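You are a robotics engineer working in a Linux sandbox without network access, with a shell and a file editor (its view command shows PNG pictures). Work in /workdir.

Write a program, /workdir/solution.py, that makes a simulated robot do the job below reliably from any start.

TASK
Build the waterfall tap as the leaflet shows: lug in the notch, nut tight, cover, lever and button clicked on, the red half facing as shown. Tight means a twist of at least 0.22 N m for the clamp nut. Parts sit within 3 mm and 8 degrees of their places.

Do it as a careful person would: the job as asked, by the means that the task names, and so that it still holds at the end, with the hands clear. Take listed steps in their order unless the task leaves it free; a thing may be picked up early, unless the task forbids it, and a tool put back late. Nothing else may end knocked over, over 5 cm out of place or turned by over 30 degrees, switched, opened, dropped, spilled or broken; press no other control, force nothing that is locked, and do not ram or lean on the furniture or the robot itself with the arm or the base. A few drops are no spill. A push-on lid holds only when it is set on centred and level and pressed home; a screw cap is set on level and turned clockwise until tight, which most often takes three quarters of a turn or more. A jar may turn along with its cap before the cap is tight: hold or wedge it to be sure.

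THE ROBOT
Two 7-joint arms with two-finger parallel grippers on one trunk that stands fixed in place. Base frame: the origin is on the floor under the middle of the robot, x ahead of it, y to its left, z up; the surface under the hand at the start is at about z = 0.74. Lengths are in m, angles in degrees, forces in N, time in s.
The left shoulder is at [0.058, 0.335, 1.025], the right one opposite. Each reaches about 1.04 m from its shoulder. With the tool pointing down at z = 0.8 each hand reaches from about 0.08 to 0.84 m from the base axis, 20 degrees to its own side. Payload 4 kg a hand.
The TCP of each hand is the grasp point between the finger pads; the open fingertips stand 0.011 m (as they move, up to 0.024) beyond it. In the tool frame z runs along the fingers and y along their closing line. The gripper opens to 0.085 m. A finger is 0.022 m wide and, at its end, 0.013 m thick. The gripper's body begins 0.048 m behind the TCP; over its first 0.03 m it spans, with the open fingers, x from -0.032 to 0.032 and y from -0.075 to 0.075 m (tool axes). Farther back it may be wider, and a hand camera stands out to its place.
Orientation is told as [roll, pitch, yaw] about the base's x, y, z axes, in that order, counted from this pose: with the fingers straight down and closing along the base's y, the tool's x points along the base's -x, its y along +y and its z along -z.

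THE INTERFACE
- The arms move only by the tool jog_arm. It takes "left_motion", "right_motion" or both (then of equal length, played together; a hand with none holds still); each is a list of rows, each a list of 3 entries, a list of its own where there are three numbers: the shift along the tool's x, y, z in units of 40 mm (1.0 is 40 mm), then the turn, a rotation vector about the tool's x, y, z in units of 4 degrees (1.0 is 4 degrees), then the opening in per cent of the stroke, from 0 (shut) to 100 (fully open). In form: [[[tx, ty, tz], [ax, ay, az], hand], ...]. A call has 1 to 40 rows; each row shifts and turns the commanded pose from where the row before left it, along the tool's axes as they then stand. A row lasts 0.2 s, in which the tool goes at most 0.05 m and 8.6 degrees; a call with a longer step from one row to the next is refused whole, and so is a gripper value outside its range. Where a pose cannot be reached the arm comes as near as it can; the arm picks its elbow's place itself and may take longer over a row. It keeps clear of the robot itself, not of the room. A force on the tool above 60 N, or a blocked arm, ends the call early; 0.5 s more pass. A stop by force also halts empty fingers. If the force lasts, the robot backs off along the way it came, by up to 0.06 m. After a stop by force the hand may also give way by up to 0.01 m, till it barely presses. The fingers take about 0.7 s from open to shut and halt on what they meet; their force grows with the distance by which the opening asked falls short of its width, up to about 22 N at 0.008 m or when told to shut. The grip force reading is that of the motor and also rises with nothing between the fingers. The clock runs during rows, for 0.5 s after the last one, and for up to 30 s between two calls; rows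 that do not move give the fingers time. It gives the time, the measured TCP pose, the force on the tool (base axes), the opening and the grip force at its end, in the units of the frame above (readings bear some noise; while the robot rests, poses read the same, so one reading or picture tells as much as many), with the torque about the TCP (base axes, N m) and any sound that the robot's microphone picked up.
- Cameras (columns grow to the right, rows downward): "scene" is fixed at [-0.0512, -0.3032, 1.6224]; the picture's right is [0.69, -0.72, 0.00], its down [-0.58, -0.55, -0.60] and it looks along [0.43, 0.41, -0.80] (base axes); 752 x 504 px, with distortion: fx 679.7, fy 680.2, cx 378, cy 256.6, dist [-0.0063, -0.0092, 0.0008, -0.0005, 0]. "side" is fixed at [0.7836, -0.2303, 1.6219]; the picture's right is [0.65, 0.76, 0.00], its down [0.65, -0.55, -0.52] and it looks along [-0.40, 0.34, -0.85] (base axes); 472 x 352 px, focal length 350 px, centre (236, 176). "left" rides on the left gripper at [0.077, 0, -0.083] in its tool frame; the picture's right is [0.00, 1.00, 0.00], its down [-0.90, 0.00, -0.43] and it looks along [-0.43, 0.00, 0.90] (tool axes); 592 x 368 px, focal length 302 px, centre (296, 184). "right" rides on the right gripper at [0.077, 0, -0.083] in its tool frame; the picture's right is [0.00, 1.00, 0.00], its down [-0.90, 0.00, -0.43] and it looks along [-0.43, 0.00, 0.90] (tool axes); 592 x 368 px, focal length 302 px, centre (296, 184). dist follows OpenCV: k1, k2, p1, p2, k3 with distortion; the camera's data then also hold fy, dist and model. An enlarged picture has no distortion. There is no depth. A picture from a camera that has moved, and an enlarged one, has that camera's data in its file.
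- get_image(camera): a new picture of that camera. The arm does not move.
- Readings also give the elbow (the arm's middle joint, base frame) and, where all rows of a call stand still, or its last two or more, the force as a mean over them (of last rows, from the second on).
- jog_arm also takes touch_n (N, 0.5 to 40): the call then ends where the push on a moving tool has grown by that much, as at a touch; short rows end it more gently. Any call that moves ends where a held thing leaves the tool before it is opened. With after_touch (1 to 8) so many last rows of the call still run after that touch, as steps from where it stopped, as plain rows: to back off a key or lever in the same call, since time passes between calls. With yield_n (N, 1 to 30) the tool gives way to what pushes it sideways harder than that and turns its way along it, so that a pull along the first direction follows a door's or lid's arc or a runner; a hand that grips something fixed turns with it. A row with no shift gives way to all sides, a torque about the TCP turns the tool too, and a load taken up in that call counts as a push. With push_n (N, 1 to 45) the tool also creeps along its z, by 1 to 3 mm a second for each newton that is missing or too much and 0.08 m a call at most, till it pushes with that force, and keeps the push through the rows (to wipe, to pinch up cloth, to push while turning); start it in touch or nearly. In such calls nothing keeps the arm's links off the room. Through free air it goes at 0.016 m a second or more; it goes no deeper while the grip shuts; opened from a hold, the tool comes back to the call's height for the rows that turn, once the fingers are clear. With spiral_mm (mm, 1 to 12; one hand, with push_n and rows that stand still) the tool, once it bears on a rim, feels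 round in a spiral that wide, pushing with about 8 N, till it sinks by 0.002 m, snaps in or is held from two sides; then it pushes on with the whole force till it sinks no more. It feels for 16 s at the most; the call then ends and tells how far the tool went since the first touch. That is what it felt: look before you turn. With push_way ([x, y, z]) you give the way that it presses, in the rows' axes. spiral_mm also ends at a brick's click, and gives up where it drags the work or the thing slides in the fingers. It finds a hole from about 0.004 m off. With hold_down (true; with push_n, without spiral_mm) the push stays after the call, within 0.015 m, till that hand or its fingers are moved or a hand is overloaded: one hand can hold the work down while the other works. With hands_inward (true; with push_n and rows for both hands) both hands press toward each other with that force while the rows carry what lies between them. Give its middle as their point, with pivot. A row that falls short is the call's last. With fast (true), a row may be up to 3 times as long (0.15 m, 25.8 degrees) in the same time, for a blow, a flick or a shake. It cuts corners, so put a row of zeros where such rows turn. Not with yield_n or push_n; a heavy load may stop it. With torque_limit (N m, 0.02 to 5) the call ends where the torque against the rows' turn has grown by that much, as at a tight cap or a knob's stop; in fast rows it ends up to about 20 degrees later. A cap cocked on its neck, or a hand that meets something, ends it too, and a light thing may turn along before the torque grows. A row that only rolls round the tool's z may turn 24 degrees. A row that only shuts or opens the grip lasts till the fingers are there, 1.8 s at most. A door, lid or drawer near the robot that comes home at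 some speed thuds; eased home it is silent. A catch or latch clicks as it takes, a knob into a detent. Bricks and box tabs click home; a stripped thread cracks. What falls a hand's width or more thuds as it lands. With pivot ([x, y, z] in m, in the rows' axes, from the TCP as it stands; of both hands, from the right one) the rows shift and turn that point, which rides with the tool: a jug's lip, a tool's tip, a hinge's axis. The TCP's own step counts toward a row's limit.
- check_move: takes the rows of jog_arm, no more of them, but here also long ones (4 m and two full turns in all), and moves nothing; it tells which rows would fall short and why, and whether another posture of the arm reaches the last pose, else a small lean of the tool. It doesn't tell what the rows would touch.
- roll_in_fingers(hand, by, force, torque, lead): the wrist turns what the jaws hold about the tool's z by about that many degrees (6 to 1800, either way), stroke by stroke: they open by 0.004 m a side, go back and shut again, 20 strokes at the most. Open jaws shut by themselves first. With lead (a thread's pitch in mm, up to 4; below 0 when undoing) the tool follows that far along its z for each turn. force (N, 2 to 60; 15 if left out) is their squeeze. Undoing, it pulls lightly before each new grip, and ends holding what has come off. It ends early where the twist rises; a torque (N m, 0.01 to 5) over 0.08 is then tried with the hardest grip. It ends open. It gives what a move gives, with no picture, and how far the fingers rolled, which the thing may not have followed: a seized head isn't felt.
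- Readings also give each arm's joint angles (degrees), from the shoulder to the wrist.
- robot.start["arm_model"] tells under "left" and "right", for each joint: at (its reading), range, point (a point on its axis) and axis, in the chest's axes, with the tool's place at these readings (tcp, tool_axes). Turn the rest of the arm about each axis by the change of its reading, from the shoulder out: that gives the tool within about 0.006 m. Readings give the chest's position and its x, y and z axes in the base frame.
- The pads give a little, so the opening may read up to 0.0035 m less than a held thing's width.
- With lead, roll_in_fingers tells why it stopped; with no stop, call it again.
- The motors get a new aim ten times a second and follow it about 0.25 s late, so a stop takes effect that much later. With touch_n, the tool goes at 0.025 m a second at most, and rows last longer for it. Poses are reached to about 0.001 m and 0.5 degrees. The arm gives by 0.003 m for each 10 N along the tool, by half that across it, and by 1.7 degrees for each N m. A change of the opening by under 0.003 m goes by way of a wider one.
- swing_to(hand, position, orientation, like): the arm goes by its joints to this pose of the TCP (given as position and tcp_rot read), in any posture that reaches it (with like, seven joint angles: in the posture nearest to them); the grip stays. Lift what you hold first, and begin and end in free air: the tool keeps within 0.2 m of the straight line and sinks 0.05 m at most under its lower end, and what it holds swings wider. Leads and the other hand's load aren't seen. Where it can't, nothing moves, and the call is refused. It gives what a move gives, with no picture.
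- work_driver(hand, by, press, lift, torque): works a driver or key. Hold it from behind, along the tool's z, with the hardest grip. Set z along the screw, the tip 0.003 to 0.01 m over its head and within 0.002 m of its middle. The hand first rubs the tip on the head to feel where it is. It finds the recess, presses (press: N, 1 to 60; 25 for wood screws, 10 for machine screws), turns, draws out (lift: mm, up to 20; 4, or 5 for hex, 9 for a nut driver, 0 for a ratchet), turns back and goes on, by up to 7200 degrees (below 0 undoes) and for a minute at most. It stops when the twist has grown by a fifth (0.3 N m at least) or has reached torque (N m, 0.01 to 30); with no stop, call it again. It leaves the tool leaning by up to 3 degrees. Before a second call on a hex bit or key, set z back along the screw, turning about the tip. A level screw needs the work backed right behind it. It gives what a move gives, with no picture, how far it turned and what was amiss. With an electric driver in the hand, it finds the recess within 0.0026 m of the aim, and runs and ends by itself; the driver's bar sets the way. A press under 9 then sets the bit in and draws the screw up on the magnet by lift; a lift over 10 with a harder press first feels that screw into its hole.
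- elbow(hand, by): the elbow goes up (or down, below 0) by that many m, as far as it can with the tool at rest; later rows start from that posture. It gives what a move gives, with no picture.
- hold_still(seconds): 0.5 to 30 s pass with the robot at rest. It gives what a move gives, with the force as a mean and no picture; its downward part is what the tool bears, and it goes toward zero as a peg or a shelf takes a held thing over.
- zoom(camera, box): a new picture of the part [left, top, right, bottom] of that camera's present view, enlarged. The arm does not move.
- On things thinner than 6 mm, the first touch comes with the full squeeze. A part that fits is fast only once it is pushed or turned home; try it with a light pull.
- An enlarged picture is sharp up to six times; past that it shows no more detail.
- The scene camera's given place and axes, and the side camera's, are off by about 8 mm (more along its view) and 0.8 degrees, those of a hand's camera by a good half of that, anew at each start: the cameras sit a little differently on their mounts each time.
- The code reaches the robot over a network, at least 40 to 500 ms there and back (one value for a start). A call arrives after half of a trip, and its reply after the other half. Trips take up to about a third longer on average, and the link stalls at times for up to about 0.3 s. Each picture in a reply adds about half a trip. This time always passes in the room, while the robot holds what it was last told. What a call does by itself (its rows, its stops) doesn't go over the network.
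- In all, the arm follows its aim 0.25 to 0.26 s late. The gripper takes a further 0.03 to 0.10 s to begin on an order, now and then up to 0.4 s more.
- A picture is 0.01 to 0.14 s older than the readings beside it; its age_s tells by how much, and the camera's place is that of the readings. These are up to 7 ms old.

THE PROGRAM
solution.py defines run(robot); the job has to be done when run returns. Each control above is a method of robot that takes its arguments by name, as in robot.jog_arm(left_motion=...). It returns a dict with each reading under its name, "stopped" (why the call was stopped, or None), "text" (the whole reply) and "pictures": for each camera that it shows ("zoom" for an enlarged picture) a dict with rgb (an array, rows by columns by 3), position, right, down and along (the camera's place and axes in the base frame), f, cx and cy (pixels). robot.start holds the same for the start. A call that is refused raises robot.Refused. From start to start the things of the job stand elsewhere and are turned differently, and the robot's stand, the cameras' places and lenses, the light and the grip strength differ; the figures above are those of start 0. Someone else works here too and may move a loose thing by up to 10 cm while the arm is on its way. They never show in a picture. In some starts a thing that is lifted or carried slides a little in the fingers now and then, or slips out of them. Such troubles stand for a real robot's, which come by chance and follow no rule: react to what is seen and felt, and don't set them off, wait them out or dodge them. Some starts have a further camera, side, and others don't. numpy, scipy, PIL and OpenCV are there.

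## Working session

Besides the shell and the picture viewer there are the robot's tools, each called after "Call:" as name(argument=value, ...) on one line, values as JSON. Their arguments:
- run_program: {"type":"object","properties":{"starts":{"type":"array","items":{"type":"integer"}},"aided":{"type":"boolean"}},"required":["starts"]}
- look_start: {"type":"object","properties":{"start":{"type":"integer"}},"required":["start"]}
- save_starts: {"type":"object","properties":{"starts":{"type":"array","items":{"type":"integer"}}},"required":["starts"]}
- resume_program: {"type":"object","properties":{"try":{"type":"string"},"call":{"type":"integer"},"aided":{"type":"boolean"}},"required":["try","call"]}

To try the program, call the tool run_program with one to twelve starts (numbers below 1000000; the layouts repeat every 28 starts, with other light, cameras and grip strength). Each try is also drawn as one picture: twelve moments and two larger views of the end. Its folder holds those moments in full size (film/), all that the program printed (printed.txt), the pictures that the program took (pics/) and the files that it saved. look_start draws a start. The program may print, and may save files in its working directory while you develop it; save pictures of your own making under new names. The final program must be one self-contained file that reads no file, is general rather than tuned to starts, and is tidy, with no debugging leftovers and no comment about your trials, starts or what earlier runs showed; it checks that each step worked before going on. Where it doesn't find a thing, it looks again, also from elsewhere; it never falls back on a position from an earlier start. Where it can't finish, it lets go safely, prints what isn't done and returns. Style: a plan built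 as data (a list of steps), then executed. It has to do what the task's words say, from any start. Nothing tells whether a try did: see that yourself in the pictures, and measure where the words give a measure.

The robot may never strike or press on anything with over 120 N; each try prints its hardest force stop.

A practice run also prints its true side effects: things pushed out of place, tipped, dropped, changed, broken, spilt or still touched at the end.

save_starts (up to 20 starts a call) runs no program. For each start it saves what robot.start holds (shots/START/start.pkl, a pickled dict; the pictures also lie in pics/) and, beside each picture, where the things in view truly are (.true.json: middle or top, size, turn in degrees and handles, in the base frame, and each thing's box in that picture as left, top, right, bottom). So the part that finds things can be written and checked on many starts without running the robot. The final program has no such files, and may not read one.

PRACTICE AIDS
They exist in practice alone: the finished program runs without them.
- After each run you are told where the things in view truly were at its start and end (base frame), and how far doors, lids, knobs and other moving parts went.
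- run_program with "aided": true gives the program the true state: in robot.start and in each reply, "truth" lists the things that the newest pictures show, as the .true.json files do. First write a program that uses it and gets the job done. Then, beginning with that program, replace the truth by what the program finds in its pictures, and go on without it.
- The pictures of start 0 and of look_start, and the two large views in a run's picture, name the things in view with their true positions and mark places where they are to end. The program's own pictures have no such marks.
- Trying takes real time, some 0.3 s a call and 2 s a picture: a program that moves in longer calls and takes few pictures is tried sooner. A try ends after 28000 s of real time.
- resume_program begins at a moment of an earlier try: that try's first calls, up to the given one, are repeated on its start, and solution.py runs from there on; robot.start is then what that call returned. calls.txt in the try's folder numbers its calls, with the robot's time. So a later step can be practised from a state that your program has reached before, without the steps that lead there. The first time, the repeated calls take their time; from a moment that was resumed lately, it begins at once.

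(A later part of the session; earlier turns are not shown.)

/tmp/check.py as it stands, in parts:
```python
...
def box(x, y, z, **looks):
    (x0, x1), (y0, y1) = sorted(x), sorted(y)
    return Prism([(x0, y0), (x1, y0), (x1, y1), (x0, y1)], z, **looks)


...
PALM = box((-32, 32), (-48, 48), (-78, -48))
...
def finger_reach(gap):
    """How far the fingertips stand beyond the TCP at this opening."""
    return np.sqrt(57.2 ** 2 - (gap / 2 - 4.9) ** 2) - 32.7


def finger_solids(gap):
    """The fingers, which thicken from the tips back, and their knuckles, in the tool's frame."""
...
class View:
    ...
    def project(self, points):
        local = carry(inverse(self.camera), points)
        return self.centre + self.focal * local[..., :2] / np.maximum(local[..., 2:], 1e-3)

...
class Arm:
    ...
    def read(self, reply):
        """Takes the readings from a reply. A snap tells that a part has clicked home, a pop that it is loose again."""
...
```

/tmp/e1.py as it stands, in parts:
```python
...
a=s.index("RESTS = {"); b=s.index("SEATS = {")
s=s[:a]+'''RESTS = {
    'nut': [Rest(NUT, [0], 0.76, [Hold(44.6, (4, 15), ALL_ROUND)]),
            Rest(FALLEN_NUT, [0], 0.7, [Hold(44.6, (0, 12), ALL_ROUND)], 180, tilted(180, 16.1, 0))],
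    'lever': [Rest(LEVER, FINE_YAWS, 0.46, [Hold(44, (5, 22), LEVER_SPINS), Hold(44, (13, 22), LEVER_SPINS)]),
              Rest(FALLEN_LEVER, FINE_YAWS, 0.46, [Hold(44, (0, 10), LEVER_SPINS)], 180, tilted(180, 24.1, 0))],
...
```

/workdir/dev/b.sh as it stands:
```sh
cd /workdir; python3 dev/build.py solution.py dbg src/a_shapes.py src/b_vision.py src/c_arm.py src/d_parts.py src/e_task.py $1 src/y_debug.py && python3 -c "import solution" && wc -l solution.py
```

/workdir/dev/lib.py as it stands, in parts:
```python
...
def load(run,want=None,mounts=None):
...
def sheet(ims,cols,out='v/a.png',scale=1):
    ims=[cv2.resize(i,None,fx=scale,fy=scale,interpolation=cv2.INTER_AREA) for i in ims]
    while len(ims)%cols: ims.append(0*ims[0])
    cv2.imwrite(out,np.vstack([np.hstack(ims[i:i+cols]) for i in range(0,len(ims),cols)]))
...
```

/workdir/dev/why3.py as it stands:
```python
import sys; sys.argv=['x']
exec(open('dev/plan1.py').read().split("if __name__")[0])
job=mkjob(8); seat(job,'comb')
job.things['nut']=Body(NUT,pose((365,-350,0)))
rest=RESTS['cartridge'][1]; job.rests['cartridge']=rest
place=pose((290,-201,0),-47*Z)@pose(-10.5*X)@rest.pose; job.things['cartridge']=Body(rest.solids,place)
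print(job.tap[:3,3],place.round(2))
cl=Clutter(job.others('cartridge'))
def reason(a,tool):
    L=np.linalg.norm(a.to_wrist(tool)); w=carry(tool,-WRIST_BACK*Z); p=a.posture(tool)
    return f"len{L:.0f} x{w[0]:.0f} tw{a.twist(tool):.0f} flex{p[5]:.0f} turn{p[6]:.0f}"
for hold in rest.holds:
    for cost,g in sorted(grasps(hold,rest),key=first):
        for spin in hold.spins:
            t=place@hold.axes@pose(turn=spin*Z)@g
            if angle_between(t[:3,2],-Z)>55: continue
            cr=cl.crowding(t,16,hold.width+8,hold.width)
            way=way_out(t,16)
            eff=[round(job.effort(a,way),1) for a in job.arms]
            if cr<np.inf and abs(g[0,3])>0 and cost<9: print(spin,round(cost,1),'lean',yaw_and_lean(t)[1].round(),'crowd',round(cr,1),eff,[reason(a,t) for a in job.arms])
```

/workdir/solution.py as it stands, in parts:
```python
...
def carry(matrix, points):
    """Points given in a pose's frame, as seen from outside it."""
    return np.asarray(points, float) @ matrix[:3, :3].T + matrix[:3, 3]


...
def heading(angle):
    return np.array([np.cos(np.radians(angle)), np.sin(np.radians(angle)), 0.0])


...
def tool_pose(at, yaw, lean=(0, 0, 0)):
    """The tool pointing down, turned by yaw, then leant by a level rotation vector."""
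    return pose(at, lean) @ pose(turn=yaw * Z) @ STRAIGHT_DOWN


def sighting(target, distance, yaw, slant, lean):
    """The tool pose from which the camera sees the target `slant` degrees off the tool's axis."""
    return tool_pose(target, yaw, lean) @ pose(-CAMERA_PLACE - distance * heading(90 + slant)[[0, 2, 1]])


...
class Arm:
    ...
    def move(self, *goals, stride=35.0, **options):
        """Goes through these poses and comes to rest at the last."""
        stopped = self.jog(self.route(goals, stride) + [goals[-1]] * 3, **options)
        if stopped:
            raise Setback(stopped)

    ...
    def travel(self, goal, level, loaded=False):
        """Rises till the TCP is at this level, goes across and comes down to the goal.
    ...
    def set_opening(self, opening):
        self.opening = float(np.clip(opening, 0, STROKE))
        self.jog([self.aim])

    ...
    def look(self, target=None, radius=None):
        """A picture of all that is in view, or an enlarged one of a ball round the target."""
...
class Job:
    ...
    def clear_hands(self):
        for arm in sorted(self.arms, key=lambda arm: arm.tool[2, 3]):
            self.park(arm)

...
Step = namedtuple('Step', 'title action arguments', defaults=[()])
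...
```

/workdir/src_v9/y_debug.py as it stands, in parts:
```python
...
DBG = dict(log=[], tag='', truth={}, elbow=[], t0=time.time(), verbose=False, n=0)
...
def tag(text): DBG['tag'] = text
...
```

```bash
cd /workdir; export OMP_NUM_THREADS=1 OPENBLAS_NUM_THREADS=1; python3 dev/why3.py | head -40; cat dev/h_side.py; echo ------; cat dev/h_drop2.py; echo -----; cat src/y_debug.py
```

```text
[ 405.2 -130.5   -0.3] [[   0.     0.7    0.7  265.8]
 [  -0.     0.7   -0.7 -175. ]
 [  -1.     0.     0.    15. ]
 [   0.     0.     0.     1. ]]
205 2.0 lean [ 17. -18.   0.] crowd 0.9 [inf, inf] ['len629 x175 tw44 flex71 turn-54', 'len131 x175 tw-83 flex59 turn90']
25 2.2 lean [ 17. -18.   0.] crowd 0.9 [inf, inf] ['len629 x175 tw-136 flex71 turn126', 'len131 x175 tw97 flex59 turn270']
205 2.4 lean [ 17. -18.   0.] crowd 0.8 [inf, inf] ['len630 x175 tw45 flex72 turn-54', 'len131 x175 tw-83 flex59 turn90']
25 2.7 lean [ 17. -18.   0.] crowd 0.8 [inf, inf] ['len630 x175 tw-135 flex72 turn126', 'len131 x175 tw97 flex59 turn270']


def lay(job, name, rest, direct=False):
    if name not in job.things: job.find(name)
    seats = job.seats_on_table(name, rest)
    if direct:
        move = job.plan_move(name, RESTS[name][0], job.things[name].pose, seats, job.arms)
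        if not move: return print('Could not plan lay', name)
        job.pick_up(name, move)
    elif not job.take(name, rest, seats): return print('Could not plan lay', name)
    move = job.load.move; job.set_down(move.goal, move.seat.entry)
    tag('fallen ' + name); job.look_round(Body(rest.solids, move.goal), job.others(name))
    print('sim-test laid', name, DBG['truth'][name]['tilt'], DBG['truth'][name]['centre'], move.goal[:3, 3].round())
    if direct: job.things[name] = Body(rest.solids, move.goal)
def lay_lever(job):
    rest = RESTS['lever'][2 + int(job.robot.start['left_position'][0] * 1e4) % 2]
    lay(job, 'lever', rest._replace(holds=[rest.holds[0]._replace(spins=(0,))]))
def askew(job):
    true = SEATS['button']
    SEATS['button'] = true._replace(poses=on_tap(151 * Z, [20 * (-1) ** int(job.robot.start['left_position'][1] * 1e4)]))
    try: job.fetch('button')
    finally: SEATS['button'] = true
    job.fit_part('button')
PLAN = PLAN[:10] + [Step('lay lever', lay_lever), PLAN[10], Step('askew', askew)] + PLAN[11:]
------


def true_centre(name):
    return to_mm(DBG['truth'][name]['centre'])
def drop(job, name):
    rng = np.random.default_rng(int(job.tap[0, 3] * 1000 + job.robot.start['left_position'][0] * 1e6) + len(job.handled))
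    if name not in job.things: job.find(name)
    if job.rests[name].tilt: return
    rest = RESTS[name][0]
    seats = job.seats_on_table(name, rest)
    if not job.take(name, rest, seats): return print('Could not plan', name)
    load = job.load; arm = load.arm
    for _ in range(50):
        lean = rng.uniform(25, 45) * heading(rng.uniform(0, 360))
        tool = load.tool_for(load.move.goal, rng.uniform(90, 130)); tool = about(tool[:3, 3], lean) @ tool
        if arm.strain(tool) < 3 and Clutter(job.others(name)).room(tool, hand_skin(60)) >= 12 and carry(tool, -WRIST_BACK * Z)[1] < arm.leftmost - 100: break
    else: tool = load.tool_for(load.move.goal, 130)
    job.go(arm, tool); arm.set_opening(85); job.load = None
    job.recover(False)
def mend(job, name):
    note('MEND', name)
    if name == 'rod': return job.fit_part(name)
    if name not in job.things: job.find(name)
    note('FOUND', name, job.rests[name].tilt, 'true', DBG['truth'][name]['tilt'])
    for _ in range(2):
        if job.rests[name].tilt: job.relay(name)
    note('MENDED', name, job.rests[name].tilt, 'true', DBG['truth'][name]['tilt'])
_perform = perform
def perform(job, step):
    ok = _perform(job, step)
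    return ok or step.title.startswith(('drop', 'mend'))
PLAN = PLAN[:4] + [Step(t + n, f, [n]) for n in ('lever', 'cover', 'nut', 'comb', 'button', 'rod') for t, f in (('drop ', drop), ('mend ', mend))] + [PLAN[-1]]
-----


import pickle, time
DBG = dict(log=[], tag='', truth={}, elbow=[], t0=time.time(), verbose=False, n=0)
SHORT = {'flow comb': 'comb', 'tap cartridge': 'cartridge', 'pop-up rod': 'rod', 'clamp nut': 'nut', 'dome cover': 'cover',
         'mixer lever': 'lever', 'red and blue index button': 'button', 'rod stand': 'stand', 'leaflet': 'leaflet'}
def note_truth(reply):
    for t in reply.get('truth') or []:
        if t['name'] in SHORT: DBG['truth'][SHORT[t['name']]] = dict(t, time=DBG.get('time',0))
def trace(arm, reply):
    note_truth(reply)
    DBG['time'] = reply['time_s']
    DBG['elbow'].append((reply['time_s'], arm.side, reply[arm.side + '_elbow'], reply[arm.side + '_joint angles'], arm.tool[:3, 3].round(), round(arm.twist(arm.tool))))
    known = ('time_s', 'left_', 'right_', 'chest', 'left joints', 'right joints', 'stopped in', 'picture', 'truth', 'zoom')
    extra = ' | '.join(x for x in reply.get('text', '').split('\n') if x and not x.startswith(known))
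    if DBG['verbose'] or reply.get('stopped') or 'heard' in extra or 'leant' in extra:
        if not reply.get('pictures'):
            print(f"    [{reply['time_s']:.0f}] {DBG['tag']} {arm.side[0]} {arm.tool[:3,3].round(1)} F{arm.force} gap {arm.gap:.1f} | {(reply.get('stopped') or '').split('; the commanded')[0].replace('the force on the tool changed by as much as was asked', 'touch').replace('stopped in ', '')} | {extra[:300]}")
def record(arm, reply):
    (name, pic), = reply['pictures'].items(); note_truth(reply)
    DBG['log'].append(dict(tag=DBG['tag'], side=arm.side, name=name, pic={k: v for k, v in pic.items() if k != 'rgb'}, png=cv2.imencode('.png', pic['rgb'])[1],
                           tool=arm.tool.copy(), gap=arm.gap, mount=arm.mount.copy(), truth=reply.get('truth'), time=DBG['time']))
def tag(text): DBG['tag'] = text
def dump(**extra):
    pickle.dump(dict(log=DBG['log'], elbow=DBG['elbow'], **extra), open('log.pkl', 'wb'))
    e = [x for x in DBG['elbow'] if x[1] == 'left']
    print('sim', DBG['time'], 'real', round(time.time() - DBG['t0']), 'pictures', len(DBG['log']), 'calls', len(DBG['elbow']), 'max left elbow y', max(x[2][1] for x in e), 'swings', DBG.get('swings'), 'turn', np.round(max(DBG.get('turns', [0])), 1))
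def truth_of(name):
    t = DBG['truth'][name]; c = to_mm(t['centre']); yaw = t['yaw'] - 90
    back = {'lever': 22, 'cartridge': 1.5}.get(name, 0)
    return pose([*(c - back * heading(yaw))[:2], t['foot_top_z'][0] * 1000 - TABLE_HEIGHT], yaw * Z)
np.set_printoptions(precision=1, suppress=True, linewidth=200)
def fmt(a):
    if isinstance(a, np.ndarray) and a.shape == (4, 4): return f'{a[:3,3]}r{turn_of(a)}'
    if isinstance(a, np.ndarray): return np.array2string(a, precision=2)
    if isinstance(a, (float, np.floating)): return f'{a:.2f}'
    return str(a)
def note(*a): print(f"[{DBG.get('time',0):.0f}]", *map(fmt, a))
def versus(name, place):
    if name not in DBG['truth']: return ''
    t = DBG['truth'][name]; E = truth_of(name); e = (bearing(place[:3, 0]) - bearing(E[:3, 0]) + 180) % 360 - 180
    return f"err {place[:3,3]-E[:3,3]} yaw {e:.0f} tilt {t['tilt']}" + ('' if t['time'] == DBG['time'] else ' (stale)')
def keep(name, body, others, views):
    for l in DBG['log'][-len(views):]: l.setdefault('bodies', []).append((name, body.pose.copy())); l['things'] = {k: b.pose for k, b in DBG['job'].things.items()}
def show_measure(name, views, body, others, score):
    keep(name, body, others, views); note(DBG['tag'], name, 'like', score, body.pose[:3, 3], versus(name, body.pose))
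def show_load(load, views, place, others, start):
    body = Body(load.rest.solids, place); keep(load.name, body, others, views); arm = load.move.arm
    for l in DBG['log'][-len(views):]: l['prior'] = load.place; l['holder'] = (arm.tool.copy(), arm.gap); l['things'] = {k: b.pose for k, b in DBG['job'].things.items()}; l['band'] = load.move.hold.band
    d = inverse(arm.tool) @ place; ref = load.held
    true = carry(inverse(arm.tool), truth_of(load.name)[:3, 3]).round(1) if load.name in DBG['truth'] else ''
    note('  load', load.name, 'like', np.array([likeness([view], body, others) for view in views]), 'gap', round(arm.gap, 1), 'scan', start[[0, 1, 3]], 'shift', (d[:3, 3] - ref[:3, 3]).round(1), 'turn', turn_of(d @ inverse(ref)).round(1), 'true', true, versus(load.name, place))
def show_handover(name, plans):
    if not plans: return note('handover', name, None)
    c, g, t, m = min(plans, key=lambda p: p[0])
    note('handover', name, len(plans), 'cost', c, 'giver', g.arm.side, 'room', room_between(g, t), 'postures', g.arm.posture(m @ g.pick).round(), t.arm.posture(m @ t.pick).round(), 'leans', [round(angle_between((m @ x.pick)[:3, 2], -Z)) for x in (g, t)])
def show_meeting(job, taker, giver):
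    note('  meeting', 'taker', taker.joints, taker.force, taker.gap, taker.tool[:3, 3] - taker.aim[:3, 3], 'giver', giver.joints, giver.gap, versus(job.load.name, job.load.place)); job.watch([taker], job.load.body)
    keep(job.load.name, job.load.body, [], [0])
def show_move(name, place, move):
    if move.arm is None: return note('plan', name, None)
    t = (move.goal if place is None else place) @ move.pick; g = move.goal @ move.pick; a = move.arm
    note('plan', name, a.side, 'cost', move.cost, 'open', move.opening, 'leans', round(angle_between(t[:3, 2], -Z)), round(angle_between(g[:3, 2], -Z)), 'tcp', move.pick[:3, 3].round(1), 'twists', round(a.twist(t)), round(a.twist(g)), 'len', round(np.linalg.norm(a.to_wrist(t))), round(np.linalg.norm(a.to_wrist(g))))
def show_insert(load, miss):
    note('  insert', load.name, 'off', miss, 'click', load.move.arm.clicked)
def show_seated(name, views, body, others, goal):
    keep(name, body, others, views)
    for l in DBG['log'][-len(views):]: l['prior'] = goal; l['things'] = {k: b.pose for k, b in DBG['job'].things.items()}
    note('  seated', name, 'like', np.array([likeness([v], body, others) for v in views]), 'fit', body.pose[:3, 3] - goal[:3, 3], turn_of(inverse(goal) @ body.pose), 'goal vs truth', versus(name, goal))
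_run = run
def run(robot):
    import traceback
    try: _run(robot)
    except Exception as e:
        print(traceback.format_exc()); print('CRASH', repr(e)[:200])
    job = DBG['job']; dump(things={k: b.pose for k, b in job.things.items()}, mounts={a.side: a.mount for a in job.arms})

_print = print
def print(*a, **k):
    with open('trace.txt', 'a') as f: _print(*a, **k, file=f)
    if a and str(a[0]).startswith(('Could not', 'CRASH', 'sim', 'Not done')): _print(' '.join(map(str, a))[:150])
```

View /workdir/runs/046_start204/film.png

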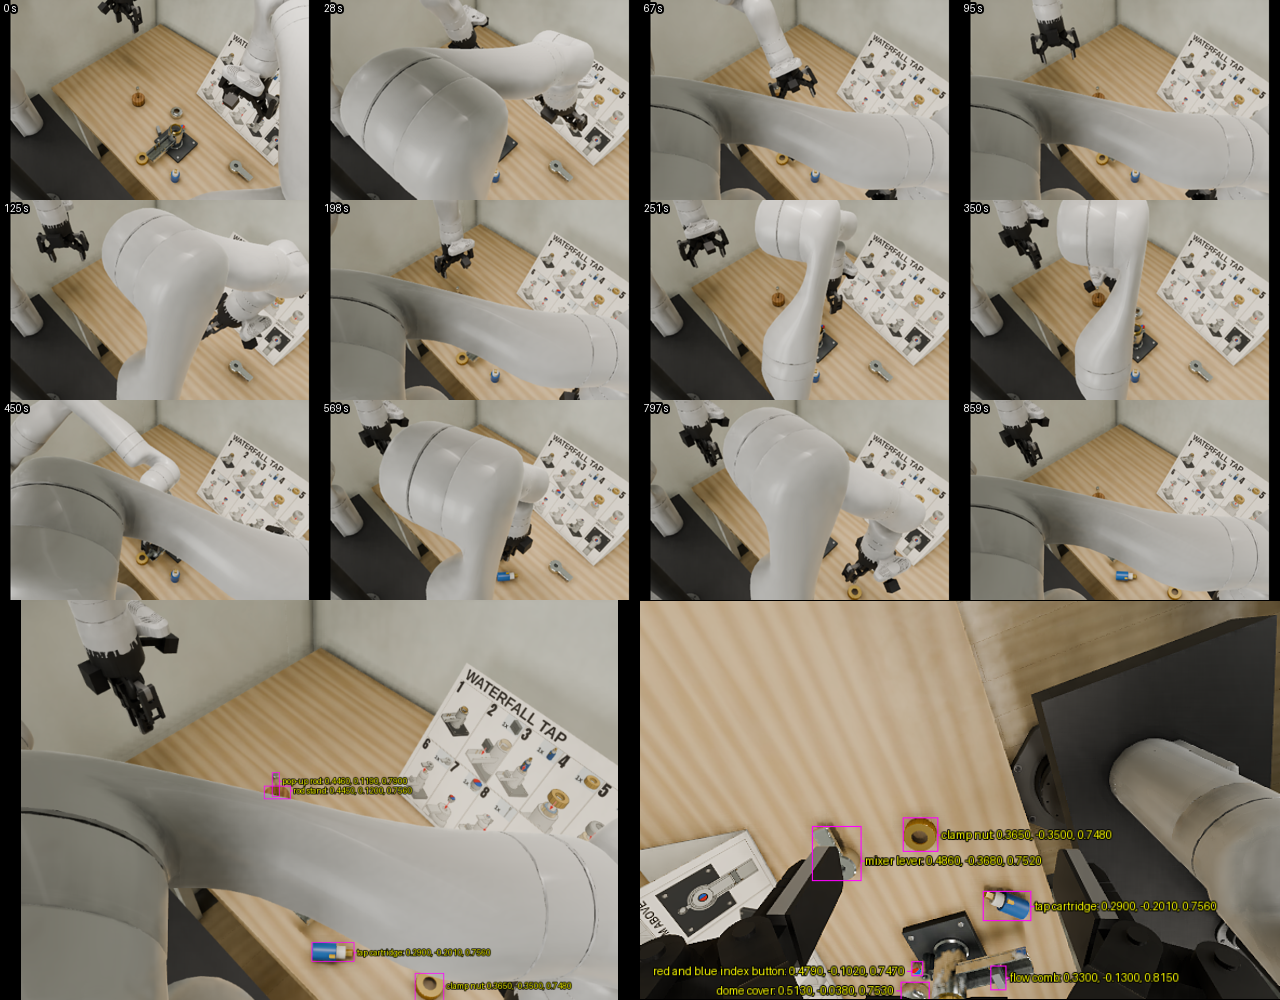

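```bash
cd /workdir; sed -n 1,120p src/b_vision.py; cat dev/lib.py; ls runs/*/log.pkl | tail -8
```

```text
# ---------------------------------------------------------------- pictures

CAMERA_PLACE = np.array([77.0, 0.0, -83.0])
CAMERA_AXES = np.array([[0, 1, 0], [-0.9026, 0, -0.4306], [-0.4306, 0, 0.9026]]).T
FAINT_EDGE = 0.03
SIGHT_STEPS = np.r_[0.8, 1.5, 2.5, np.arange(4, 40, 2), np.arange(40, 170, 4)]


def to_mm(position):
    return np.asarray(position, float) * 1000 - TABLE_HEIGHT * Z


def ramp(value, low, high):
    return np.clip((value - low) / (high - low), 0, 1)


def sample(image, uv):
    """The image's values at these pixel positions, of any array shape."""
    flat = uv.reshape(-1, 2).astype(np.float32)
    grid = np.resize(flat, (len(flat) // 1000 + 1, 1000, 2))
    values = cv2.remap(image, grid, None, cv2.INTER_LINEAR, borderMode=cv2.BORDER_REPLICATE)
    return values.reshape(-1, *image.shape[2:])[:len(flat)].reshape(uv.shape[:-1] + image.shape[2:])


def edge_field(image, faint):
    """Edges as vectors at twice the angle of their normals, nearly of unit length where distinct."""
    gx, gy = (cv2.Sobel(image, cv2.CV_32F, *order, scale=1 / 8) for order in ((1, 0), (0, 1)))
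    xx, yy, xy = (gx * gx).sum(2), (gy * gy).sum(2), (gx * gy).sum(2)
    return np.dstack([xx - yy, 2 * xy]) / (xx + yy + faint ** 2)[..., None]


def thinned(points, count):
    return points[np.random.default_rng(0).permutation(len(points))[:count]]


def doubled(normals):
    """The vectors at twice the angle, so that opposite normals count alike."""
    return np.stack([normals[..., 0] ** 2 - normals[..., 1] ** 2, 2 * normals[..., 0] * normals[..., 1]], -1)


class View:
    """A hand camera's picture. `mount` holds the camera's error on its hand, shared by all its views."""

    def __init__(self, picture, tool, gap, mount):
        self.mount = mount
        self.tool = tool  #DBG
        self.hand, self.fingers = Body(hand_solids(gap), tool), Body(finger_solids(gap), tool)
        told = pose(to_mm(picture['position']))
        told[:3, :3] = Rotation.from_matrix(np.array([picture[k] for k in ('right', 'down', 'along')]).T).as_matrix()
        self.socket = tool @ pose(CAMERA_PLACE)
        self.aim = inverse(self.socket) @ told
        self.focal, self.centre = picture['f'], np.array([picture['cx'], picture['cy']]) - 0.5
        self.image = np.log(cv2.GaussianBlur(picture['rgb'].astype(np.float32), (0, 0), 1.0) + 25)
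        self.size = np.array(self.image.shape[1::-1])
        self.field = edge_field(self.image, FAINT_EDGE)
        self.tints = self.find_tints()

    def find_tints(self):
        """How surely each pixel has each tint, most of them told against the colour of the table."""
        red, green, blue = np.moveaxis(self.image, 2, 0)
        warmth = red - blue
        wood = (warmth > np.percentile(warmth, 40)) & (green > np.percentile(green, 25))
        r, g, b = np.median(self.image[wood], axis=0)
        return {'red': ramp(red - green - (r - g), 0.2, 0.45),
                'brown': ramp(red - green - (r - g), 0.02, 0.12),
                'blue': ramp(-warmth, 0.25, 0.5),
                'grey': ramp(r - b - warmth, 0.3 * (r - b), 0.7 * (r - b) + 0.02),
                'yellow': ramp(green - blue - (g - b), 0.05, 0.25),
                'dark': ramp(g - green, 0.15, 0.45) * ramp(r - b - warmth, 0, 0.5 * (r - b) + 0.02),
                'pale': ramp(g - green, 0.6, 0.3)}

    @property
    def camera(self):
        return self.socket @ pose(self.mount[:3], self.mount[3:]) @ self.aim

    def project(self, points):
        local = carry(inverse(self.camera), points)
        return self.centre + self.focal * local[..., :2] / np.maximum(local[..., 2:], 1e-3)

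    def scale_at(self, point):
        """Pixels to the mm at this point."""
        return self.focal / np.linalg.norm(point - self.camera[:3, 3])

    def frames(self, uv):
        return ((uv > 2) & (uv < self.size - 3)).all(-1)

    def shows(self, points, bodies):
        """Which points lie in the picture with nothing in front of them."""
        shown = self.frames(self.project(points))
        shown[shown] = in_sight(points[shown], self.camera[:3, 3], bodies)
        shown[shown] = in_sight(points[shown], self.camera[:3, 3], [self.hand], lambda far: far - SIGHT_STEPS[22:])
        return shown

    def edges(self, body, others, spacing):
        """The body's edges that this view can see: points in its frame, pixels, normals and solids' numbers."""
        eye = carry(inverse(body.pose), self.camera[:3, 3])
        edges = np.vstack([at_height(solid.edges(eye, spacing), i) for i, solid in enumerate(body.solids)])
        edges = edges[self.shows(carry(body.pose, edges[:, :3]), [body, *others])]
        uv = self.project(carry(body.pose, edges[:, :3]))
        ways = self.project(carry(body.pose, edges[:, :3] + edges[:, 3:6])) - uv
        broadside = np.linalg.norm(ways, axis=1) > 0.3 * self.scale_at(body.pose[:3, 3])
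        edges, uv, ways = edges[broadside], uv[broadside], ways[broadside]
        return edges[:, :3], uv, unit(ways[:, ::-1] * [1, -1]), edges[:, 6].astype(int)


def in_sight(points, eye, bodies, depths=lambda far: SIGHT_STEPS):
    """Which points have no body on their line to the eye, as tried at these depths from each point."""
    far = np.linalg.norm(eye - points, axis=1, keepdims=True)
    rays = points[:, None] + unit(eye - points)[:, None] * np.maximum(depths(far), 0)[..., None]
    free = np.ones(len(points), bool)
    for body in bodies:
        free[free] = body.distance(rays[free]).min(axis=1, initial=1) > -0.15
    return free


# ---------------------------------------------------------------- searching the table

class Chart:
import pickle,time,sys,glob,json,os
exec(''.join(open(f'/workdir/src/{n}.py').read() for n in ('a_shapes','b_vision','c_arm')))
SHORT = {'flow comb': 'comb', 'tap cartridge': 'cartridge', 'pop-up rod': 'rod', 'clamp nut': 'nut', 'dome cover': 'cover',
         'mixer lever': 'lever', 'red and blue index button': 'button', 'rod stand': 'stand', 'leaflet': 'leaflet'}
def true_place(t):
    name=SHORT[t['name']]; c = to_mm(t['centre']); yaw = t['yaw'] - 90
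    back = {'lever': 22, 'cartridge': 1.5}.get(name, 0)
    return pose([*(c - back * heading(yaw))[:2], t['foot_top_z'][0] * 1000 - TABLE_HEIGHT], yaw * Z)
def load(run,want=None,mounts=None):
    D=pickle.load(open(f'{run}/log.pkl','rb'))
    mounts=mounts or {'left':np.zeros(6),'right':np.zeros(6)}; V=[]
    truth={}
    for i,l in enumerate(D['log']):
        for t in l['truth'] or []:
            if t['name'] in SHORT: truth[SHORT[t['name']]]=t
        if want and not want(l['tag']): continue
        pic=dict(l['pic'],rgb=cv2.imdecode(l['png'],1))
        v=View(pic,l['tool'],l['gap'],mounts[l['side']]); v.tag=l['tag']; v.side=l['side']; v.rgb=pic['rgb']; v.truth=dict(truth); v.index=i; v.logged_mount=l['mount']; V.append(v)
    D['truth']=truth
    return D,V,mounts
def draw(v,bodies,others=(),spacing=1.5,text='',scale=1):
    im=cv2.resize(v.rgb[:,:,::-1],None,fx=scale,fy=scale,interpolation=cv2.INTER_CUBIC)
    for b in bodies:
        for u in v.edges(b,[o for o in [*others,*bodies] if o is not b],spacing)[1]:
            cv2.circle(im,tuple(np.round(((u+0.5)*scale-0.5)*8).astype(int)),9,(0,255,0) if b is bodies[0] else (255,0,255),-1,cv2.LINE_AA,3)
    cv2.putText(im,text,(4,20),0,0.65,(0,0,255),2)
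    return im
def sheet(ims,cols,out='v/a.png',scale=1):
    ims=[cv2.resize(i,None,fx=scale,fy=scale,interpolation=cv2.INTER_AREA) for i in ims]
    while len(ims)%cols: ims.append(0*ims[0])
    cv2.imwrite(out,np.vstack([np.hstack(ims[i:i+cols]) for i in range(0,len(ims),cols)]))
def runs(n): return sorted(glob.glob(f'runs/{n}_start*'),key=lambda r:int(r.split('start')[1]))
np.set_printoptions(precision=2,suppress=True,linewidth=200)
MODELS=dict(comb=COMB,cartridge=CARTRIDGE,nut=NUT,cover=COVER,lever=LEVER,button=BUTTON,rod=ROD,stand=STAND)
def cals():
    C=pickle.load(open('dev/cal019.pkl','rb')); C.update(pickle.load(open('dev/cal017.pkl','rb'))); return C
runs/039_start161/log.pkl
runs/039_start162/log.pkl
runs/041_start11/log.pkl
runs/041_start12/log.pkl
runs/041_start16/log.pkl
runs/041_start4/log.pkl
runs/041_start5/log.pkl
runs/041_start9/log.pkl
```

```bash
cd /workdir; cp solution.py dev/solution_v9.py; cat > dev/h_hand.py <<'E'


def show_hand(job):
    left, right = job.arms
    job.clear_hands()
    tool = tool_pose((420, -120, 260), 90 + 180)
    tool = min((tool_pose((450, -150, 260), y) for y in (90, 270)), key=right.strain)
    right.travel(tool, 260)
    for distance, side, lean in ((300, 90, 45), (330, 70, 45)):
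        target = carry(tool, -40 * Z)
        left.travel(sighting(target, distance, side + 180, 22, lean * np.cross(Z, heading(side))), 300)
        for gap in (85, 60, 40, 20, 0):
            right.set_opening(gap); right.move(right.aim)
            tag(f'hand {gap}')
            left.look(target, 100)
            DBG['log'][-1]['holder'] = (right.tool.copy(), right.gap)
PLAN = PLAN[:2] + [Step('hand', show_hand)]
E
sh dev/b.sh dev/h_hand.py
```

```text
1965 solution.py
```

Call:
run_program(starts=[9], aided=true)

```text
start 9: the program ran to its end; ended at 174 s after 102 calls; force stops 0; side effects: none; picture: runs/047_start9/film.png
truly, at the start (base frame, m): flow comb middle [0.501, 0.126, 0.753], turned 78.0 degrees; tap cartridge middle [0.403, -0.014, 0.775], turned -180.0 degrees; pop-up rod middle [0.589, 0.133, 0.79], turned -64.0 degrees; clamp nut middle [0.363, 0.058, 0.748], turned -143.0 degrees; dome cover middle [0.428, -0.202, 0.753], turned 146.0 degrees; mixer lever middle [0.603, 0.022, 0.752], turned -147.0 degrees; red and blue index button middle [0.514, 0.036, 0.747], turned -40.0 degrees; rod stand middle [0.588, 0.134, 0.756], turned -64.0 degrees; leaflet middle [0.828, -0.2, 0.873], turned -72.0 degrees
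truly, at the end (base frame, m): flow comb middle [0.501, 0.126, 0.753], turned 78.0 degrees; tap cartridge middle [0.403, -0.014, 0.775], turned -180.0 degrees; pop-up rod middle [0.589, 0.133, 0.79], turned -64.0 degrees; clamp nut middle [0.363, 0.058, 0.748], turned -143.0 degrees; dome cover middle [0.428, -0.202, 0.753], turned 146.0 degrees; mixer lever middle [0.603, 0.022, 0.752], turned -147.0 degrees; red and blue index button middle [0.514, 0.036, 0.747], turned -40.0 degrees; rod stand middle [0.588, 0.134, 0.756], turned -64.0 degrees; leaflet middle [0.828, -0.2, 0.873], turned -72.0 degrees
sim 174.1 real 239 pictures 28 calls 76 max left elbow y 0.3504 swings 4 turn 0
```

```bash
cd /workdir; export OMP_NUM_THREADS=1; cat > dev/hand1.py <<'E'
exec(open('dev/lib.py').read())
def knuckles(gap):
    tip, inner = finger_reach(gap), gap / 2
    return [box((-20, 20), (side * max(inner - 3, 1), side * np.interp(step, (0, 40), (inner + 35, 69))), (tip - 50 - step, tip - 40 - step)) for side in (-1, 1) for step in (10, 20, 30, 40)]
D,V,m=load('runs/047_start9',lambda t:t.startswith('hand'))
for k in m: m[k][:]=D['mounts'][k]
ims=[]
for v in V[:5]+V[5::2][:3]:
    tool,gap=D['log'][v.index]['holder']
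    im=cv2.convertScaleAbs(v.rgb[:,:,::-1],alpha=1.6)
    for s,c in [(s,(0,255,0)) for s in finger_solids(gap)[:8]+[PALM]]+[(s,(255,0,255)) for s in knuckles(gap)]:
        P=np.array([[*xy,z] for xy in s.corners for z in (s.low,s.high)])
        uv=v.project(carry(tool,P)); cv2.polylines(im,[cv2.convexHull(uv.astype(np.int32))],True,c,1)
    cv2.putText(im,f'{gap:.0f}',(4,20),0,0.65,(0,0,255),2); ims.append(im)
sheet(ims,2,'v/a.png')
E
python3 dev/hand1.py
```

```text
(no output)
```

View /workdir/v/a.png

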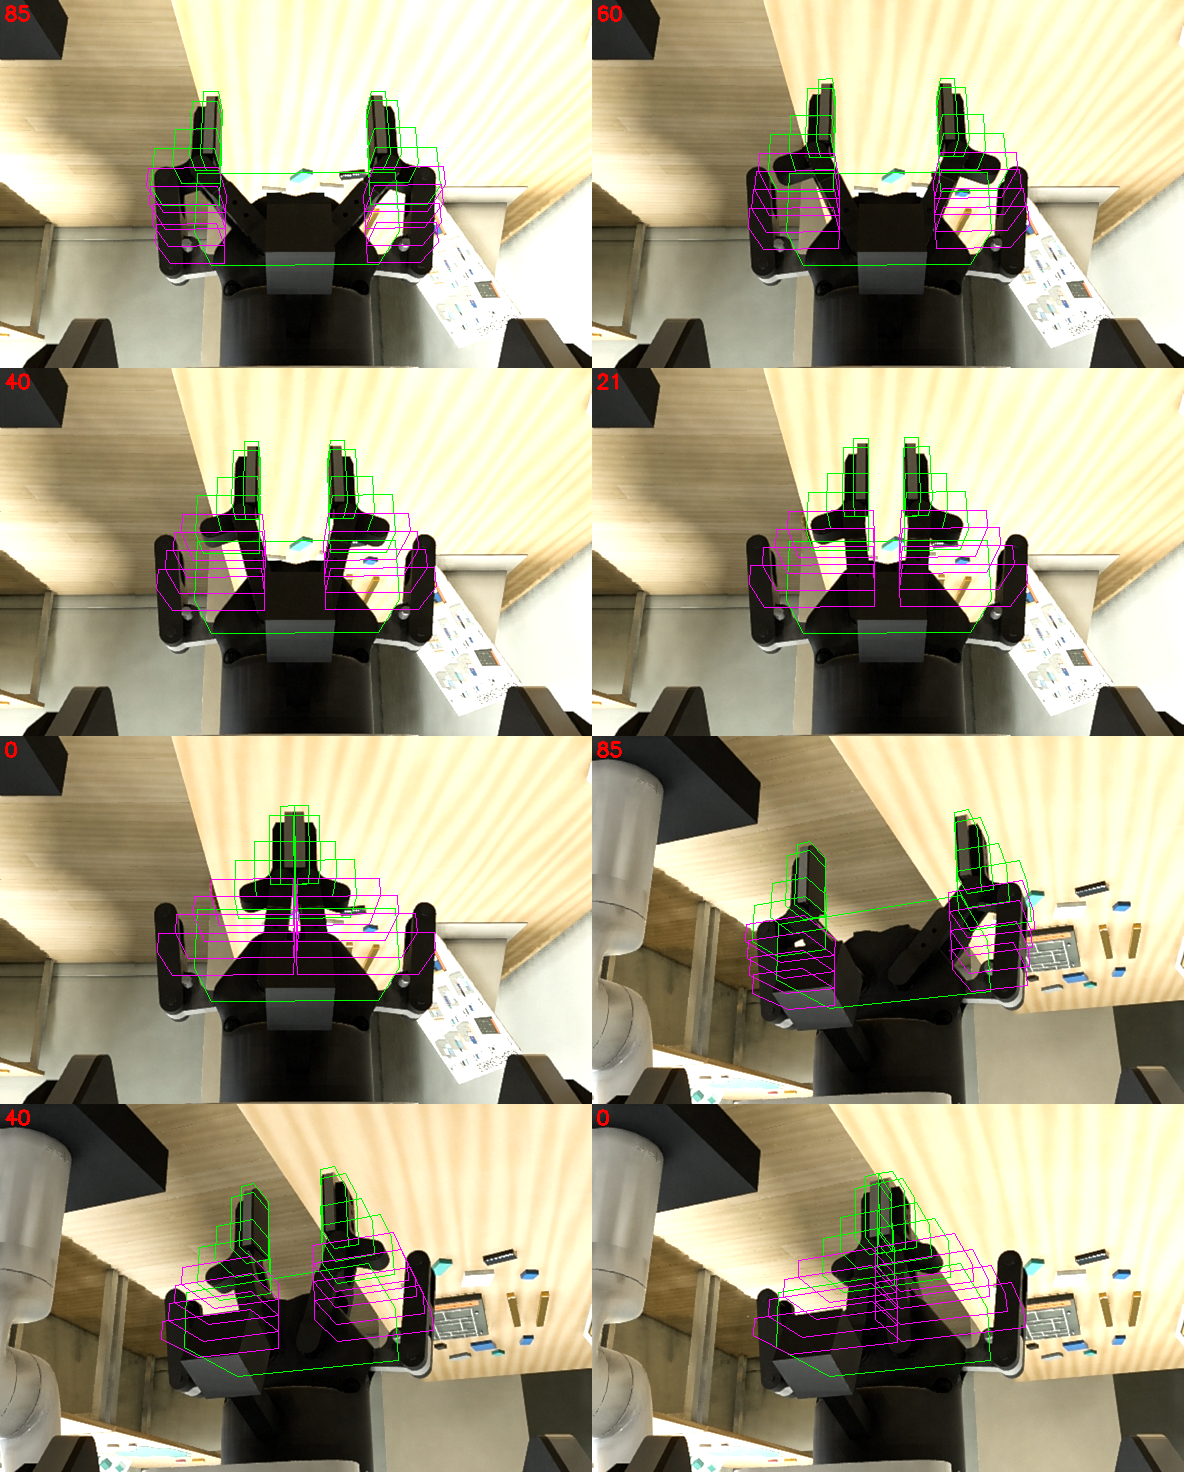

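```bash
cd /workdir; cp dev/solution_v9.py solution.py; sed -n 120,330p src/b_vision.py
```

```text
class Chart:
    """A part of the table as several views show it from above, at any height."""

    def __init__(self, views, middle, span, margin, cell, screens=()):
        """Things are sought within `span` of the middle and may stand out by `margin`.
        What lies behind the hand or one of the screens in a view doesn't count."""
        self.cell, self.screens, self.border = cell, screens, int(margin / cell) + 2
        halves = [int(half / cell) + self.border for half in np.broadcast_to(span, 2)]
        self.sheet = middle[:2] + cell * np.stack(np.meshgrid(*(np.arange(-n, n + 1) for n in halves)), -1)
        self.grid = self.sheet[self.border:-self.border, self.border:-self.border]
        self.views, self.layers = views, {}
        self.sources = [self.prepare(view) for view in views]

    def prepare(self, view):
        """The view's colours and tints, smoothed to the cell's size, and where nothing hides the table."""
        clear = np.zeros(view.size[::-1], np.float32)
        clear[3:-3, 3:-3] = 1
        for body in [view.fingers, *self.screens]:
            for solid in body.solids:
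                outline = view.project(carry(body.pose, solid.skin(12)))
                cv2.fillConvexPoly(clear, cv2.convexHull(np.clip(outline, -3e3, 3e3).astype(np.int32)), 0)
        blur = 0.4 * self.cell * view.focal / view.camera[2, 3]
        maps = np.dstack([view.image, *view.tints.values()])
        return cv2.GaussianBlur(maps, (0, 0), blur), cv2.erode(clear, np.ones((5, 5)))

    def layer(self, height):
        """The mean over the views of the edge field and of the tints at this height."""
        if height not in self.layers:
            total, count = 0, 0
            points = np.dstack([self.sheet, np.full(self.sheet.shape[:2], height)])
            for view, (maps, clear) in zip(self.views, self.sources):
                uv = view.project(points).astype(np.float32)
                weight = cv2.remap(clear, uv, None, cv2.INTER_NEAREST)[..., None]
                flat = cv2.remap(maps, uv, None, cv2.INTER_LINEAR)
                field = cv2.GaussianBlur(edge_field(flat[..., :3].copy(), 0.09), (0, 0), 0.6)
                total, count = total + weight * np.dstack([field, flat[..., 3:]]), count + weight
            mean = np.moveaxis(total / np.maximum(count, 1), 2, 0)
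            self.layers[height] = dict(zip(('cos', 'sin', *self.views[0].tints), np.ascontiguousarray(mean)))
        return self.layers[height]

    def pattern(self, body):
        """What the body looks like from above: level edges, points of each tint, and the table round it."""
        eye = body.pose[:3, 3] + 3000 * Z
        edges = np.vstack([s.edges(carry(inverse(body.pose), eye), self.cell) for s in body.solids])
        points, ways = carry(body.pose, edges[:, :3]), edges[:, 3:] @ body.pose[:3, :3].T
        keep = (np.abs(ways[:, 2]) < 0.7) & (points[:, 2] > 2) & in_sight(points, eye, [body])
        patches = {}
        for solid in filter(lambda s: s.tint, body.solids):
            skin = carry(body.pose, solid.skin(1.5 * self.cell, inset=0.5))
            patches.setdefault(solid.tint, []).extend(skin[body.distance(skin + 1.5 * Z) > 1])
        patches = {tint: np.array(skin) for tint, skin in patches.items() if skin}
        patches = {tint: skin[in_sight(skin, eye, [body])] for tint, skin in patches.items()}
        patches = {tint: thinned(skin, 40) for tint, skin in patches.items() if len(skin)}
        outline = cv2.convexHull(body.skin(4)[:, :2].astype(np.float32))[:, 0]
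        around = at_height(np.vstack([outline + 9 * heading(angle)[:2] for angle in range(0, 360, 30)]), 0)
        around = around[[cv2.pointPolygonTest(outline, tuple(p[:2]), True) < -7 for p in around]]
        return points[keep], unit(ways[keep]), patches, thinned(around, 30)

    def respond(self, points, name, weights=1.0):
        """For every cell, the weighted mean of one map over these points placed there."""
        rows, columns = self.grid.shape[:2]
        total = np.zeros((rows, columns), np.float32)
        corners = np.clip(np.round(points[:, :2] / self.cell).astype(int) + self.border, 0, 2 * self.border)
        heights = np.round(points[:, 2] / 3) * 3
        for (x, y), height, weight in zip(corners, heights, np.resize(weights, len(points)).tolist()):
            total += weight * self.layer(height)[name][y:y + rows, x:x + columns]
        return total / len(points)

    def search(self, body, yaws, allowed=None, count=1):
        """The likeliest poses, with their scores, of a body that rests as given, turned by any of these yaws."""
        points, ways, patches, around = self.pattern(body)
        scores = []
        for yaw in yaws:
            spin = pose(turn=yaw * Z)
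            wanted = -doubled(carry(spin, ways))
            edge = sum(self.respond(carry(spin, points), name, wanted[:, i]) for i, name in enumerate(('cos', 'sin')))
            tints = [self.respond(carry(spin, skin), tint) for tint, skin in patches.items()]
            alone = 1 - 0.8 * self.respond(carry(spin, around), 'grey')
            scores.append(edge * alone * (0.25 + 0.75 * np.mean(tints, axis=0) if tints else 1))
        best, which = np.max(scores, axis=0), np.argmax(scores, axis=0)
        if allowed is not None:
            best[~allowed] = -1
        found = []
        for _ in range(count):
            cell = np.unravel_index(best.argmax(), best.shape)
            found.append((best[cell], pose([*self.grid[cell], 0], yaws[which[cell]] * Z) @ body.pose))
            best[np.linalg.norm(self.grid - self.grid[cell], axis=2) < 15] = -1
        return found


# ---------------------------------------------------------------- fitting

def common_shift(view, uv, normals, reach):
    """The shift in pixels that brings most of these edges onto the picture's edges."""
    stride = max(1.0, reach / 14)
    field = cv2.GaussianBlur(view.field, (0, 0), 0.6 * stride)
    span = np.arange(-reach, reach + stride / 2, stride)
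    shifts = np.stack(np.meshgrid(span, span), -1).reshape(-1, 2)
    agreement = (sample(field, uv + shifts[:, None]) * doubled(normals)).sum(2).mean(1)
    return shifts[np.argmax(agreement * (1 - 0.1 * (shifts ** 2).sum(1) / reach ** 2))]


def nearest_edges(view, uv, normals, reach):
    """How far along its normal each edge lies in the picture, and how distinct it is there."""
    span = np.arange(-np.ceil(reach) - 2, np.ceil(reach) + 3)
    lines = uv[:, None] + normals[:, None] * span[:, None]
    sideways = normals[:, None, ::-1] * [1, -1]
    profile = np.mean([sample(view.image, lines + k * sideways) for k in (-2, 0, 2)], axis=0)
    slope = np.linalg.norm(profile[:, 2:] - profile[:, :-2], axis=2) / 2
    before, here, after = slope[:, :-2], slope[:, 1:-1], slope[:, 2:]
    strength = here ** 2 / (here ** 2 + FAINT_EDGE ** 2)
    merit = strength * here ** 0.3 * np.exp(-(span[2:-2] / reach) ** 2) * (here >= before) * (here >= after)
    pick = np.arange(len(uv)), merit.argmax(1)
    fraction = (after - before)[pick] / (2 * (2 * here - before - after)[pick] + 1e-9)
    return span[2:-2][pick[1]] + np.clip(fraction, -0.5, 0.5), strength[pick] * (merit[pick] > 0)


def fit(views, solids, model, spreads, others=(), slack=3.0, spacing=1.5):
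    """Finds the values for which the pose model(values) puts the solids' edges on those in the views.

    The values start at zero and are expected within `spreads`; the edges may lie `slack` mm off.
    The whole outline is shifted into place first, then each solid's, then each bit of edge.
    """
    spreads = np.asarray(spreads, float)
    values = np.zeros(len(spreads))
    stages = [('whole', slack)] + [('solid', r) for r in (5.0, 3.0, 2.0) if r < slack / 3]
    for grain, reach in stages + [('edge', r) for r in (1.6, 1.2, 0.9, 0.7, 0.5, 0.5)]:
        body = Body(solids, model(values))
        marks = []
        for view in views:
            points, uv, normals, owners = view.edges(body, others, spacing)
            scale = view.scale_at(body.pose[:3, 3])
            if len(points) < 8:
                continue
            if grain == 'edge':
                offsets, weights = nearest_edges(view, uv, normals, max(2.0, reach * scale))
                weights = 4 * weights * np.array([solid.trust for solid in solids])[owners]
            else:
                offsets, weights = np.zeros((2, len(uv)))
                for group in [owners == i for i in set(owners)] if grain == 'solid' else [owners >= 0]:
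                    offsets[group] = normals[group] @ common_shift(view, uv[group], normals[group], reach * scale)
                    weights[group] = min(1.0, 30 / group.sum()) * (group.sum() >= 8)
            marks.append((view, points, uv + offsets[:, None] * normals, normals / scale, weights))
        if not marks:
            break

        def misses(trial):
            place = model(trial)
            return np.concatenate([((view.project(carry(place, points)) - goal) * normals).sum(1)
                                   for view, points, goal, normals, _ in marks])

        for _ in range(2):
            miss = misses(values)
            slopes = np.column_stack([misses(values + step) - miss for step in 0.01 * np.eye(len(values))]) / 0.01
            change, trust = np.zeros(len(values)), np.concatenate([weights for *_, weights in marks])
            for _ in range(6):
                weights = trust / (1 + ((miss + slopes @ change) / (0.4 * reach)) ** 2)
                change = -np.linalg.solve(slopes.T * weights @ slopes + np.diag(spreads ** -2),
                                          slopes.T * weights @ miss + values / spreads ** 2)
            values = values + change
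    return model(values)


def scan(views, solids, places, others=()):
    """How well the solids' edges agree with the views at each of these poses, which lie near the first."""
    places, total, count = np.array(places), 0, 0
    for view in views:
        points, _, normals, _ = view.edges(Body(solids, places[0]), others, 1.2)
        if len(points):
            field = cv2.GaussianBlur(view.field, (0, 0), 0.35 * view.scale_at(places[0, :3, 3]))
            uv = view.project(points @ places[:, :3, :3].transpose(0, 2, 1) + places[:, None, :3, 3])
            total, count = total + (sample(field, uv) * doubled(normals)).sum((1, 2)), count + len(points)
    return total / max(count, 1) + np.zeros(len(places))


def likeness(views, body, others=()):
    """How well the views agree with the body where it is, from 0 to 1: edges in place, and tints."""
    edges, tints = [], {}
    for view in views:
        points, uv, normals, _ = view.edges(body, others, 1.5)
        if len(points):
            reach = max(1.0, 0.5 * view.scale_at(body.pose[:3, 3]))
            lines = uv[:, None] + normals[:, None] * np.linspace(-reach, reach, 5)[:, None]
            edges.extend((sample(view.field, lines) * doubled(normals)[:, None]).sum(2).max(1))
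        for solid in filter(lambda s: s.tint, body.solids):
            skin = carry(body.pose, solid.skin(3.0, inset=0.7))
            skin = skin[view.shows(skin, [body, *others])]
            tints.setdefault(solid.tint, []).extend(sample(view.tints[solid.tint], view.project(skin)))
    if len(edges) < 12:
        return 0.0
    tints = [np.mean(values) for values in tints.values() if len(values) > 3]
    return float(np.mean(edges) * (0.5 + 0.5 * np.mean(tints) if tints else 1))


def button_spin(views, place, others):
    """By how much the line between red and blue shows the button turned from this pose; None if it can't be seen."""
    face = Tube(6, (0, BUTTON[0].high)).skin(0.4)
    face = face[face[:, 2] == BUTTON[0].high]
    spins, agreement = np.arange(-180, 180), []
    for view in views:
        spots = face[view.shows(carry(place, face), others)]
        colours = sample(view.tints['blue'] - view.tints['red'], view.project(carry(place, spots)))
        if min((colours > 0.5).sum(), (colours < -0.5).sum()) > len(face) / 6:
            across = np.array([heading(spin + 90) for spin in spins]) @ spots.T
            agreement.append(np.max([np.tanh(2 * (across - shift)) @ colours for shift in both_ways(2, 0.2)], axis=0))
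    return spins[np.sum(agreement, axis=0).argmax()] if agreement else None
```

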